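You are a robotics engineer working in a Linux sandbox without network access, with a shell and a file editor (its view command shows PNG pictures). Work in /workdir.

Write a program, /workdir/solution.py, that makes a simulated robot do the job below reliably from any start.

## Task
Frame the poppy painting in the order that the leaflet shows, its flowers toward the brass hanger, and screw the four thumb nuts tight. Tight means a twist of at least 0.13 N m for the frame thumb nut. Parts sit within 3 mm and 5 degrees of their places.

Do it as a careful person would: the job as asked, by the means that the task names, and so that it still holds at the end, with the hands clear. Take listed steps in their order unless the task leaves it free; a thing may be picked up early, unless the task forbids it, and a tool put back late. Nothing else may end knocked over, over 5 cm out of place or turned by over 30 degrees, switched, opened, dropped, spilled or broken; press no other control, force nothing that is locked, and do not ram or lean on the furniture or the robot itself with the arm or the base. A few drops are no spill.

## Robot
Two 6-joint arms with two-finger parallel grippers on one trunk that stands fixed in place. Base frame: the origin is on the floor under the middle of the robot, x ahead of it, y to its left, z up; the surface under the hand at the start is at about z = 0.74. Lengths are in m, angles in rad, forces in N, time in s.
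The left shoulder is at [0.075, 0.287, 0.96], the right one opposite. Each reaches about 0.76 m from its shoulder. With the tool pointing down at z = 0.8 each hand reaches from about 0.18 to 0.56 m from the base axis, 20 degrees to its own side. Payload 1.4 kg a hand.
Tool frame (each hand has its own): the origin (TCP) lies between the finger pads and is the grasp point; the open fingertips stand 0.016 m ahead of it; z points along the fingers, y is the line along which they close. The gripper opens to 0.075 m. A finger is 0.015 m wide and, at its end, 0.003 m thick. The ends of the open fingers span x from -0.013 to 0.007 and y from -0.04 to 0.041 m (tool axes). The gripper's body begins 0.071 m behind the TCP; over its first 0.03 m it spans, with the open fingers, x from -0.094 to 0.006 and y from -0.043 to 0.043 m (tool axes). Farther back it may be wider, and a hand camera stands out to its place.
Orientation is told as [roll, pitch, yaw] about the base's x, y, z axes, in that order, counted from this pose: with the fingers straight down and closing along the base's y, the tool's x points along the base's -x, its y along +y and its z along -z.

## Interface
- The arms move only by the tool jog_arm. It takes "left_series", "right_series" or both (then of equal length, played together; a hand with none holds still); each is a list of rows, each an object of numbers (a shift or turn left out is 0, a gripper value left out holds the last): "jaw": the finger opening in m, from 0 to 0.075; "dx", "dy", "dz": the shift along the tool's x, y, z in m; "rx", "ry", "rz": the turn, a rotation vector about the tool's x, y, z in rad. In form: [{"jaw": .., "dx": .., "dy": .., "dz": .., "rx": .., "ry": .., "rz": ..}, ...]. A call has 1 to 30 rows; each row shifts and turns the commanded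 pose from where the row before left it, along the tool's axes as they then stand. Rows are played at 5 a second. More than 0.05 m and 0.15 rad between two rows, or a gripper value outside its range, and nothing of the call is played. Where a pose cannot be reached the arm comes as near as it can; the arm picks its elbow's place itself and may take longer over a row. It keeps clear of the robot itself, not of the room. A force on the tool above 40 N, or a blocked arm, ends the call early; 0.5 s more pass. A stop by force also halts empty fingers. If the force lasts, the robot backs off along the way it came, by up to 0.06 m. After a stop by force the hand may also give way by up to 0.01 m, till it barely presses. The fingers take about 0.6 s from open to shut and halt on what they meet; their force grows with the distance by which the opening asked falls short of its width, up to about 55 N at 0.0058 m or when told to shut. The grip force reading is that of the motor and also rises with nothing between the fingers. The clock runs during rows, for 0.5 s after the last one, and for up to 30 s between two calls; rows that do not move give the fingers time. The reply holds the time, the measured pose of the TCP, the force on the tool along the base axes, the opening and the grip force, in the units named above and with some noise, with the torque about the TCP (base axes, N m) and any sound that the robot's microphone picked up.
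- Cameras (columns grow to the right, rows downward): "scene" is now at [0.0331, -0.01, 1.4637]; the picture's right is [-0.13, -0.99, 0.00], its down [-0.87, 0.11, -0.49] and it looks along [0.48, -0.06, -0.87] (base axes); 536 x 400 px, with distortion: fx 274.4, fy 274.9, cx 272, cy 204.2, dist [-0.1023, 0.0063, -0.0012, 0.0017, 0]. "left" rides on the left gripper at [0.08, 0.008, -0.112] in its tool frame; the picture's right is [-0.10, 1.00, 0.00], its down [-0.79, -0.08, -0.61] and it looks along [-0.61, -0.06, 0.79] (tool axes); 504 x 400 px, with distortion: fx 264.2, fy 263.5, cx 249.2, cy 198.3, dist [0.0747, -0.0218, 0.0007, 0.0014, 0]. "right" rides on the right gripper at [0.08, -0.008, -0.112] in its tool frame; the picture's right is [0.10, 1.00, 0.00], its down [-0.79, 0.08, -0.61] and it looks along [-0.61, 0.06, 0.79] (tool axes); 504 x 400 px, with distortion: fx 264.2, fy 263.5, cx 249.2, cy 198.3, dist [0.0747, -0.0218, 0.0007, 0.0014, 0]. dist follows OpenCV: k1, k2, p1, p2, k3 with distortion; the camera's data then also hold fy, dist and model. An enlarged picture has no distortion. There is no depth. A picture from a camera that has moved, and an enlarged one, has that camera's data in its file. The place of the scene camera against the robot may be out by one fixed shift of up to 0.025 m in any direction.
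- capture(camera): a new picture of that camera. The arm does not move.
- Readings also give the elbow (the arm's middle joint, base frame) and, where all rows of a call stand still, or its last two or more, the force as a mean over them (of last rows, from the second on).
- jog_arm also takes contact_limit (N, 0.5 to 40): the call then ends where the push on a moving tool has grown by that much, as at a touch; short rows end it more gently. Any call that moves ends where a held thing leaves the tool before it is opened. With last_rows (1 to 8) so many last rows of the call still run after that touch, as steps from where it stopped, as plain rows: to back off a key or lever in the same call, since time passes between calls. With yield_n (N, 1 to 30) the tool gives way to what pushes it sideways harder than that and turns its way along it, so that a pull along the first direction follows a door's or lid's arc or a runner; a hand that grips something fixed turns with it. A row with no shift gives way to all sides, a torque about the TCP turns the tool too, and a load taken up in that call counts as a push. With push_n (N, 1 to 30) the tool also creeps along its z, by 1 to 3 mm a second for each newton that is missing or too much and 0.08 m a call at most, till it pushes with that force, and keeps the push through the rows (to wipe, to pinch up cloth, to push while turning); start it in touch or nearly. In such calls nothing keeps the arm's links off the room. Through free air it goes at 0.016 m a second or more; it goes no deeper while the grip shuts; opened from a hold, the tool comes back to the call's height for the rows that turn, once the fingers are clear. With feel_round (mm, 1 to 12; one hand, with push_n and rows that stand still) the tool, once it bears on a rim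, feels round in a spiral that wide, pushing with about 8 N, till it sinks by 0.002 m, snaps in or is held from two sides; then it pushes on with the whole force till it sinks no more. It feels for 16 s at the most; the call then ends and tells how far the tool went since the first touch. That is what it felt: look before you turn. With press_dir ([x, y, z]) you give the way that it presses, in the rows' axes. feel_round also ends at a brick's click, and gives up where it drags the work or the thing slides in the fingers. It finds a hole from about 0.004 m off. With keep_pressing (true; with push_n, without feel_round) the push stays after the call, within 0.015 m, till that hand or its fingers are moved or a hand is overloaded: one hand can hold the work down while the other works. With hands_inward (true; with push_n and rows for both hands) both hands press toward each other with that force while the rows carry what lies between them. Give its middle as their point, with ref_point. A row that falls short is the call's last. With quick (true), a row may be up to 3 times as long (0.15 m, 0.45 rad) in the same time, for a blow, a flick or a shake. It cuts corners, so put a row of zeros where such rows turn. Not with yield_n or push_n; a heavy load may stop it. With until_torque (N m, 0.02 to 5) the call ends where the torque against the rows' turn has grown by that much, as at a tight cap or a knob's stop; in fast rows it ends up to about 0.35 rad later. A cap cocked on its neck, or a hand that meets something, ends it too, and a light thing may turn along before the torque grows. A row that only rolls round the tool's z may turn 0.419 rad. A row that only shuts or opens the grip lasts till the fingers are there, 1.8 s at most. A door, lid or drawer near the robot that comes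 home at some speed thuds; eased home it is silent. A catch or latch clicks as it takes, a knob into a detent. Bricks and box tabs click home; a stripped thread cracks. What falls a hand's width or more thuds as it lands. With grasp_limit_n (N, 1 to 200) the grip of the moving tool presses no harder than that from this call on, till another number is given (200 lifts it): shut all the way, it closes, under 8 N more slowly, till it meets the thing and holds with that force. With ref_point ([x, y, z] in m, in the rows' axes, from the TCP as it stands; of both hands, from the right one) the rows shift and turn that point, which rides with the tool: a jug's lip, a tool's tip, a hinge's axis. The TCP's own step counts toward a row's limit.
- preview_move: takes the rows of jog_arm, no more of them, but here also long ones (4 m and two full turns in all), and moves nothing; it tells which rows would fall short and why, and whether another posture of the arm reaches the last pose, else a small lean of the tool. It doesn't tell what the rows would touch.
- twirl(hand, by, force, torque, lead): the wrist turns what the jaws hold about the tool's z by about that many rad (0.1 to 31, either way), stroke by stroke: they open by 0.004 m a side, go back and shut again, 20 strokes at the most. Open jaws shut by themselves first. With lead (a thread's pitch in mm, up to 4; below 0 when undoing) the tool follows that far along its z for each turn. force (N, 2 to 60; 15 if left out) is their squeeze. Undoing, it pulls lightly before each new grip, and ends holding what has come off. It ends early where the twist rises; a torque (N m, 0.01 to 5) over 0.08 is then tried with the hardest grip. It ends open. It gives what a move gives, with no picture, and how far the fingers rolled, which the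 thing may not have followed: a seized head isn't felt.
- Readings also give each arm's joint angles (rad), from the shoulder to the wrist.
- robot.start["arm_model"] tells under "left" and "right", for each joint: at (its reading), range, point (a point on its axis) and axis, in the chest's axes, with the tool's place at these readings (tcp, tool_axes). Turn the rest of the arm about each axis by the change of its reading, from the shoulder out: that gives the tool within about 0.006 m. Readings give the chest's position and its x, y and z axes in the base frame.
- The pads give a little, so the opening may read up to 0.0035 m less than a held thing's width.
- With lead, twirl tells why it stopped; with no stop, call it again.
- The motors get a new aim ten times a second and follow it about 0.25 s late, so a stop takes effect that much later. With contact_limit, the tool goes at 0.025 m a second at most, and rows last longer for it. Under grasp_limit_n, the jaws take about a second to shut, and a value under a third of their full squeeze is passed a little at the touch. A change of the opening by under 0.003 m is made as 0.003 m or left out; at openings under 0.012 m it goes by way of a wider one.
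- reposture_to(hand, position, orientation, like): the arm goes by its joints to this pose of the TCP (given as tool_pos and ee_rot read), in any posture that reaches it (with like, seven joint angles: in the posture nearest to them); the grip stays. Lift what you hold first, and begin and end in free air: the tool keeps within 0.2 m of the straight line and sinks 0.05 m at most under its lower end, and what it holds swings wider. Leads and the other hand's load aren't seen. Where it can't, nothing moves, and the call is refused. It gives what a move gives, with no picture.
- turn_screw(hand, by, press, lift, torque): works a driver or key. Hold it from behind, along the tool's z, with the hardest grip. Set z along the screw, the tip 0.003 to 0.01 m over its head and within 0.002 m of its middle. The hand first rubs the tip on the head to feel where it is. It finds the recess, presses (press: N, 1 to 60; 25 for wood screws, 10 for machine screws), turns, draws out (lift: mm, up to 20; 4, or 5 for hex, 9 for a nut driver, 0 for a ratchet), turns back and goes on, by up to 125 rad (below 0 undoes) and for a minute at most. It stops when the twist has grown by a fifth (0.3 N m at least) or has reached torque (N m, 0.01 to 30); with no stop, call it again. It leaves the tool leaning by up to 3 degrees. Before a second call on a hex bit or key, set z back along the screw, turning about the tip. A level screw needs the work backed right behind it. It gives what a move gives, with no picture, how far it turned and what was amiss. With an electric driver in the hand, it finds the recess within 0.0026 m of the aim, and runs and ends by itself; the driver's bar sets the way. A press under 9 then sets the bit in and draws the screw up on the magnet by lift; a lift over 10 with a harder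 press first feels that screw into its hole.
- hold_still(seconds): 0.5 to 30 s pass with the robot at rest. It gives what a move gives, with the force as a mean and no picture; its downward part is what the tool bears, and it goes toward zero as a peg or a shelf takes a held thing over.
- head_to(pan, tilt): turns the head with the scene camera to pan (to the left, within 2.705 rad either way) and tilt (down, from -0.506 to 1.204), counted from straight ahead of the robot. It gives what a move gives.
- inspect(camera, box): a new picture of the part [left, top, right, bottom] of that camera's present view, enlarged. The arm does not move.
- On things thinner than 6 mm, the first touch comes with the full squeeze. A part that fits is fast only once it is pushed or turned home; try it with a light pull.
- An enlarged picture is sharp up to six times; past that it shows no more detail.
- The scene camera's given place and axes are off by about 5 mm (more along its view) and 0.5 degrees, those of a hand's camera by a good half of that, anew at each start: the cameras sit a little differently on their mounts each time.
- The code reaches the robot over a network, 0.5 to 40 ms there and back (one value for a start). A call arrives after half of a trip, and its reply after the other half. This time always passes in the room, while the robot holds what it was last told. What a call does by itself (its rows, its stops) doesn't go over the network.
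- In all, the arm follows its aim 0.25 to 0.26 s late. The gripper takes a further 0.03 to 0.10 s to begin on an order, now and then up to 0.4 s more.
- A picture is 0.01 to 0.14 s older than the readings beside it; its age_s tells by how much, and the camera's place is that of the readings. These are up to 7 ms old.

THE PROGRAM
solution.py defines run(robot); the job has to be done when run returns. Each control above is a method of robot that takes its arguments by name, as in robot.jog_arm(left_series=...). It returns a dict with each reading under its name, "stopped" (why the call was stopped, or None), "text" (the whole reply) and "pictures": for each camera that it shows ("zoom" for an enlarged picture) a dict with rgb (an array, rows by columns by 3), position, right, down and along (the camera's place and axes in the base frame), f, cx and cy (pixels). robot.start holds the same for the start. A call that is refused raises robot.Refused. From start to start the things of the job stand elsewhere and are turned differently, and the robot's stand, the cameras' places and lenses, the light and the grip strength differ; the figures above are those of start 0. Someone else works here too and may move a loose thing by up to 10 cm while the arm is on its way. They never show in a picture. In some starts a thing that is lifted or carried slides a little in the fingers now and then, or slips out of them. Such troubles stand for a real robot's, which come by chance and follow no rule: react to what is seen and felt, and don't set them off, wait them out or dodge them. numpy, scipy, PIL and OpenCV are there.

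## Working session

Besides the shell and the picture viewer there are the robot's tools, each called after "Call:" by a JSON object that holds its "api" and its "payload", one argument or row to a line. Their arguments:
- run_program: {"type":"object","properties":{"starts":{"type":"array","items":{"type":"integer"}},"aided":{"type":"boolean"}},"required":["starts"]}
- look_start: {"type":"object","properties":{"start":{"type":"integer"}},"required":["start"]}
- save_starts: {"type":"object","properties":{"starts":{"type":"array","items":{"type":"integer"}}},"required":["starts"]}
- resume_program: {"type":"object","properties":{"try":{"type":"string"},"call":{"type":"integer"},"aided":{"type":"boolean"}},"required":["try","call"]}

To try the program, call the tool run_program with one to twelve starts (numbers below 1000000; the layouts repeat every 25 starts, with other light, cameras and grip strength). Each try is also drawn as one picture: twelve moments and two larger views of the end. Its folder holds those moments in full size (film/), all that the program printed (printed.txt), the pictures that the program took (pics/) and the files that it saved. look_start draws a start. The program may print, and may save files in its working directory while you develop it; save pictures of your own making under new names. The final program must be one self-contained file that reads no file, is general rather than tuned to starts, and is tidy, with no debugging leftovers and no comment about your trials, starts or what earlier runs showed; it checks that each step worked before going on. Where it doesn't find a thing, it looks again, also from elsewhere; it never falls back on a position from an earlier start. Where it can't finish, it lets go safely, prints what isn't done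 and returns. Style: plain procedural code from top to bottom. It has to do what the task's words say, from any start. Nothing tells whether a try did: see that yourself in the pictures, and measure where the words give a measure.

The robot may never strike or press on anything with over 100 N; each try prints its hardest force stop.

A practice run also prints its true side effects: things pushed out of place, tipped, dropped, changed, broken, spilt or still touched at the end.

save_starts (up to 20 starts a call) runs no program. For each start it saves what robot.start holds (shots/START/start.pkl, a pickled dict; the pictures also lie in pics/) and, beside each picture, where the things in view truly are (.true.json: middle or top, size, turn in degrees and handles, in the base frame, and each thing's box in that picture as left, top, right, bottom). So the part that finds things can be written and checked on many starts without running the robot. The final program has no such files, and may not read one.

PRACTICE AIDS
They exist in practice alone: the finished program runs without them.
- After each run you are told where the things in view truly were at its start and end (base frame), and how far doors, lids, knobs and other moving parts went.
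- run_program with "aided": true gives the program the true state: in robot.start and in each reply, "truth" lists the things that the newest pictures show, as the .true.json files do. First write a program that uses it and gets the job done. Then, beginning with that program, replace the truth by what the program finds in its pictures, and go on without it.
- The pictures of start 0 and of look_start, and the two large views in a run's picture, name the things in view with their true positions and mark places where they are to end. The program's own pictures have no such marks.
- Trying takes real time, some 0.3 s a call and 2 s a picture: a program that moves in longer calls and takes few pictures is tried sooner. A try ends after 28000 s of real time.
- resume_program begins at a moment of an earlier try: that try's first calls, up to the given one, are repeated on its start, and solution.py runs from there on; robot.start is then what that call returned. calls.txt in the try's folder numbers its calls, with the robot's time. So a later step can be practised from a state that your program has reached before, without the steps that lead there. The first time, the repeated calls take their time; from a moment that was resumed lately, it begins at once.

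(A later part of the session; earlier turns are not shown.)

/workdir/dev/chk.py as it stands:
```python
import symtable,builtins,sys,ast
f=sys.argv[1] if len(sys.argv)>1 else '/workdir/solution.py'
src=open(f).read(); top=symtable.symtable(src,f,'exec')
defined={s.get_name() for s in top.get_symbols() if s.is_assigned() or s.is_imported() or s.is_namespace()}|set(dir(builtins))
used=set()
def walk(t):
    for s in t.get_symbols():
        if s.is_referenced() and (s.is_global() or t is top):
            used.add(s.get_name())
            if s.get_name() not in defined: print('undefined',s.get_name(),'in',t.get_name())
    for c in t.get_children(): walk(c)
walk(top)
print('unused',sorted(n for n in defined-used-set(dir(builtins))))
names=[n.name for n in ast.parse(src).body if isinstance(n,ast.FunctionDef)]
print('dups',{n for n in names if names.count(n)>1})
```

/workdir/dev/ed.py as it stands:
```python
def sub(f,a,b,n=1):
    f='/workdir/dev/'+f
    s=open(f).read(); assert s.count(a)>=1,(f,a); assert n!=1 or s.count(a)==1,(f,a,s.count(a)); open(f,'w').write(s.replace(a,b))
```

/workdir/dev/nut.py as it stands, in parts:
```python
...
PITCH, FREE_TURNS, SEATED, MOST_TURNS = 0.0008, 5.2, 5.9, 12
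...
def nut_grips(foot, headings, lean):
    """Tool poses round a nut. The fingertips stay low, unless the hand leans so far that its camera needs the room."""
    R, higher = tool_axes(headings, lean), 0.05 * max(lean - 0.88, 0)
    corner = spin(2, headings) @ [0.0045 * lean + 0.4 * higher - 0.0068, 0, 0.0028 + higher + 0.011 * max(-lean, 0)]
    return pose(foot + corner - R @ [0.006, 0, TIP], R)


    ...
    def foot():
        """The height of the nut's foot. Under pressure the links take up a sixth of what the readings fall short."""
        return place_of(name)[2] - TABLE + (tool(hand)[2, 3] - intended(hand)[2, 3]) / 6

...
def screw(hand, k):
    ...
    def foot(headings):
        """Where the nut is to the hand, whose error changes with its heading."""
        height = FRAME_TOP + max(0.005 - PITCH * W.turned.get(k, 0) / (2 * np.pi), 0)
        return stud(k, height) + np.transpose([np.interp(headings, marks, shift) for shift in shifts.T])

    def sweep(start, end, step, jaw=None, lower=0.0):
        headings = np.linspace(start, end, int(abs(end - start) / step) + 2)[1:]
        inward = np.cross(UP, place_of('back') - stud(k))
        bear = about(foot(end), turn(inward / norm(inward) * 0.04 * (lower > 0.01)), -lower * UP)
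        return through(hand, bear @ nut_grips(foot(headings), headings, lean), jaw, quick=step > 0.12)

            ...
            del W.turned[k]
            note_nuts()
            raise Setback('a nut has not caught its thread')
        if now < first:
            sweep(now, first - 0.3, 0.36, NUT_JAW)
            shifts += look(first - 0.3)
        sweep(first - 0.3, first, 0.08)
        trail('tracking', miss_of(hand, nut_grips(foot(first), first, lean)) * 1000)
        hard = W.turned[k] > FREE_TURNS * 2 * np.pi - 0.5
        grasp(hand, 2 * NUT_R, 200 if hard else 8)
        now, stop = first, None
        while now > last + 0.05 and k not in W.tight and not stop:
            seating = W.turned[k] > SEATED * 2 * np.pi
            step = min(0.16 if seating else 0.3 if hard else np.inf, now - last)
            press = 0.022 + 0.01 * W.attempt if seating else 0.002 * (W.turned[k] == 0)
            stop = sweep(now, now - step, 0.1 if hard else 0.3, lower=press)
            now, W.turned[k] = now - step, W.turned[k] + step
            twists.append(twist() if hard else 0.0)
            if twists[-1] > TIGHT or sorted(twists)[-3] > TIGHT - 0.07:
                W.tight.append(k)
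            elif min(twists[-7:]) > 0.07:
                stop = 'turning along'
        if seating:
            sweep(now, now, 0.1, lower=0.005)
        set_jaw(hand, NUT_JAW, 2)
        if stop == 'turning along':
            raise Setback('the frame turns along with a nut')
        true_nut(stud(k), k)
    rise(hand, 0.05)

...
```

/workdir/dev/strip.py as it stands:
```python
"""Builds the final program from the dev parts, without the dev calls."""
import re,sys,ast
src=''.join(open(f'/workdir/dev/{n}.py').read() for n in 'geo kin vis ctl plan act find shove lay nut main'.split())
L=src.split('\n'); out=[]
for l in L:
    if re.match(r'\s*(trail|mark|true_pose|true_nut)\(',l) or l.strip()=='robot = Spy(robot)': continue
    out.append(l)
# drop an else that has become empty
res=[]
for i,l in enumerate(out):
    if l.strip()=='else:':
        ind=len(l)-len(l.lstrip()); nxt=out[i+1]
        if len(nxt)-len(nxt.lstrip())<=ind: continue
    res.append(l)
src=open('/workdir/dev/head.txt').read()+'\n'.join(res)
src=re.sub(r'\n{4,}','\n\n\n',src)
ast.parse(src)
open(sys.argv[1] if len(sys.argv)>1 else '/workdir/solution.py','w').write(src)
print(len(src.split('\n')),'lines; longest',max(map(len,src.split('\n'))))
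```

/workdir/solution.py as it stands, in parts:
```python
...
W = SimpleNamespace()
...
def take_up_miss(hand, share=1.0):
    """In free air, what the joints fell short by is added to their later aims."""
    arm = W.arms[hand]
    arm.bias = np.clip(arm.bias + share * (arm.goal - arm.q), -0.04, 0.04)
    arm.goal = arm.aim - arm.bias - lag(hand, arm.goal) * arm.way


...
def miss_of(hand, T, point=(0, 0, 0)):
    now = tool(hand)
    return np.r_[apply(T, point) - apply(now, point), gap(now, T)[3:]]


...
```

```bash
cp /tmp/final_v1.py /workdir/solution.py; grep -h "tracking" /workdir/runs/05[36]_*/trail.txt | python3 -c "
import sys,re,numpy as np
np.set_printoptions(precision=1,suppress=True)
a=np.array([[float(x) for x in re.search(r'tracking \[(.*?)\]',l)[1].split()] for l in sys.stdin]); print(len(a)); print(np.percentile(a,[0,1,5,50,95,99,100],axis=0))"; grep -E "SCREW|shifts|tracking" /workdir/runs/056_start204/trail.txt | cut -c1-150 | head -32
```

```text
800
[[ -4.3  -2.8  -3.2 -10.4 -18.2  -9.5]
 [ -2.7  -1.6  -2.2  -8.  -15.   -7.3]
 [ -2.   -0.2  -1.6  -3.8 -11.9  -4.4]
 [  0.3   2.1   1.    4.2  -4.5   1.9]
 [  2.6   5.    3.   11.7   4.    9. ]
 [  3.4   6.2   4.   16.3   6.6  11. ]
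 [  4.3   7.1   4.9  20.3  13.7  15. ]]
[381 644s 670r] SCREW 3 0.26 2.4372193564545213 -0.7043732971352717 
[394 655s 677r] shifts [-2.02  0.83  1.95  0.    0.    0.   -0.76  1.81 -0.13 -2.04  1.47 -0.29] 
[395 656s 678r] tracking [-0.77  1.07  1.2   2.55 -1.65  5.44] 
[402 668s 697r] tracking [-0.32  1.34  1.11  0.9  -2.86  6.9 ] 
[409 680s 717r] tracking [ 0.52  2.45  1.48  1.16 -2.96  2.94] 
[416 691s 737r] tracking [ 0.59  2.09  0.75  3.61 -5.42  5.92] 
[423 703s 759r] tracking [ 0.83  2.63  1.4   5.58 -7.31  6.17] 
[430 713s 778r] tracking [ 0.21  2.92  1.89  6.37 -2.62  5.89] 
[437 724s 800r] tracking [ 1.28  2.85  1.64  4.71 -6.37  3.46] 
[444 735s 823r] tracking [ 0.32  1.65  2.26  5.6  -4.59  4.68] 
[451 747s 848r] tracking [ 0.27  1.38  0.56  4.77 -3.72  5.97] 
[458 757s 871r] tracking [ 0.68  2.43  2.44  5.57 -4.48  3.69] 
[465 768s 900r] tracking [ 0.75  2.32  2.81  4.49 -6.14  1.66] 
[472 780s 925r] tracking [ 0.63  1.46  3.46  6.2  -5.18  6.44] 
[491 801s 989r] tracking [-1.15  1.41  2.75  8.88 -3.63  6.25] 
[545 867s 1072r] SCREW 0 0.38 1.9196119947434949 -0.6983818832479997 
[558 878s 1080r] shifts [-0.7  -0.26  0.12  0.    0.    0.   -1.72 -0.54  1.74 -1.    1.13  1.03] 
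[559 879s 1081r] tracking [  4.16  -1.83   2.13   2.4  -15.75  -9.03] 
[566 890s 1095r] tracking [ 1.61  0.9   1.51  4.58 -6.28 -5.67] 
[573 901s 1109r] tracking [ 0.76  0.25  0.32  3.37 -8.91 -1.46] 
[580 912s 1123r] tracking [ 1.8   0.24  0.42  3.18 -8.57 -6.37] 
[587 922s 1136r] tracking [ 2.09  0.85 -0.25 -0.41 -9.88 -6.49] 
[594 933s 1150r] tracking [ 2.03  2.13  0.93  3.31 -8.76 -4.46] 
[601 943s 1164r] tracking [  1.68   1.4    0.34   6.09 -11.1   -2.62] 
[608 953s 1178r] tracking [ 2.73  0.25 -0.1   1.15 -8.4  -6.16] 
[615 963s 1190r] tracking [ 0.01 -0.16 -0.61  1.18 -2.15 -1.82] 
[622 974s 1208r] tracking [ 1.76  0.24  0.18 -0.61 -9.48 -6.4 ] 
[629 985s 1225r] tracking [ 0.28  1.    0.05  3.18 -8.51 -3.4 ] 
[636 995s 1240r] tracking [ 1.48  0.89 -1.1   2.67 -6.68 -3.7 ] 
[643 1006s 1255r] tracking [ 1.27 -0.07 -0.3   4.45 -6.12 -1.7 ] 
[650 1016s 1270r] tracking [  0.05  -0.29  -0.33   3.82 -11.    -2.49] 
[665 1034s 1306r] tracking [ 1.27 -0.1  -1.56  0.21 -6.06 -1.24] 
```

```bash
cd /workdir/dev && cat > /tmp/e1.py <<'E'
from ed import sub
sub('nut.py', """        hard = W.turned[k] > FREE_TURNS * 2 * np.pi - 0.5
""", """        if miss_of(hand, nut_grips(foot(first), first, lean))[2] < -0.004:
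            take_up_miss(hand)
            sweep(first, first, 0.08)
        hard = W.turned[k] > FREE_TURNS * 2 * np.pi - 0.5
""")
sub('nut.py', """                W.tight.append(k)
""", """                W.tight.append(k)
                print(f'Nut {len(W.tight)} is tight, with a twist of {max(twists):.2f} N m.')
""")
E
PYTHONPATH=. python3 /tmp/e1.py; python3 strip.py && python3 chk.py; cp /workdir/solution.py /tmp/final_v2.py; sed -n '/^def screw/,/^def fasten/p' /workdir/solution.py
```

```text
2479 lines; longest 127
unused ['run']
dups set()
def screw(hand, k):
    """Run a nut down in light strokes. Then turn it with the hardest grip, bit by bit, until the wrist feels it tight.

    At the end the hand also bears down a little, toward the frame's middle, so that the frame does not turn along.
    """
    arm = W.arms[hand]
    lean, first, last = widest_stroke(hand, stud(k), obstacles(['back']))
    if first - last < 1.0:
        raise Setback('there is no room to turn a nut')
    marks, shifts = np.linspace(last, first, 4), np.zeros((4, 3))

    def foot(headings):
        """Where the nut is to the hand, whose error changes with its heading."""
        height = FRAME_TOP + max(0.005 - PITCH * W.turned.get(k, 0) / (2 * np.pi), 0)
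        return stud(k, height) + np.transpose([np.interp(headings, marks, shift) for shift in shifts.T])

    def sweep(start, end, step, jaw=None, lower=0.0):
        headings = np.linspace(start, end, int(abs(end - start) / step) + 2)[1:]
        inward = np.cross(UP, place_of('back') - stud(k))
        bear = about(foot(end), turn(inward / norm(inward) * 0.04 * (lower > 0.01)), -lower * UP)
        return through(hand, bear @ nut_grips(foot(headings), headings, lean), jaw, quick=step > 0.12)

    def look(heading):
        for reach in (0.008, 0.016):
            shift = see_nut(hand, pose(foot(heading)), reach)
            if shift is not None:
                return shift
        return np.zeros(3)

    def twist():
        """How much more the wrist feels than in free turning. A high value is read three times."""
        felt = [arm.twist - np.clip(np.median(free), 0.05, 0.12)]
        free.append(arm.twist)
        while felt[0] > TIGHT - 0.05 and len(felt) < 3:
            set_jaw(hand, 0.0, 1)
            felt.append(felt[0] + arm.twist - free[-1])
        return np.mean(felt)

    straddle(hand, pose(foot(marks[1])), nut_grips(foot(marks[1]), marks[1], lean))
    W.turned.setdefault(k, 0.0)
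    note_nuts()
    for i, j in ((1, 0), (0, 2), (2, 3)):
        sweep(marks[i], marks[j], 0.3)
        shifts[j] += look(marks[j])
    now, free, twists = first, [0.08], [0.0] * 8
    while k not in W.tight:
        if W.turned[k] > MOST_TURNS * 2 * np.pi:
            del W.turned[k]
            note_nuts()
            raise Setback('a nut has not caught its thread')
        if now < first:
            sweep(now, first - 0.3, 0.36, NUT_JAW)
            shifts += look(first - 0.3)
        sweep(first - 0.3, first, 0.08)
        if miss_of(hand, nut_grips(foot(first), first, lean))[2] < -0.004:
            take_up_miss(hand)
            sweep(first, first, 0.08)
        hard = W.turned[k] > FREE_TURNS * 2 * np.pi - 0.5
        grasp(hand, 2 * NUT_R, 200 if hard else 8)
        now, stop = first, None
        while now > last + 0.05 and k not in W.tight and not stop:
            seating = W.turned[k] > SEATED * 2 * np.pi
            step = min(0.16 if seating else 0.3 if hard else np.inf, now - last)
            press = 0.022 + 0.01 * W.attempt if seating else 0.002 * (W.turned[k] == 0)
            stop = sweep(now, now - step, 0.1 if hard else 0.3, lower=press)
            now, W.turned[k] = now - step, W.turned[k] + step
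            twists.append(twist() if hard else 0.0)
            if twists[-1] > TIGHT or sorted(twists)[-3] > TIGHT - 0.07:
                W.tight.append(k)
                print(f'Nut {len(W.tight)} is tight, with a twist of {max(twists):.2f} N m.')
            elif min(twists[-7:]) > 0.07:
                stop = 'turning along'
        if seating:
            sweep(now, now, 0.1, lower=0.005)
        set_jaw(hand, NUT_JAW, 2)
        if stop == 'turning along':
            raise Setback('the frame turns along with a nut')
    rise(hand, 0.05)


def fasten(hand):
```

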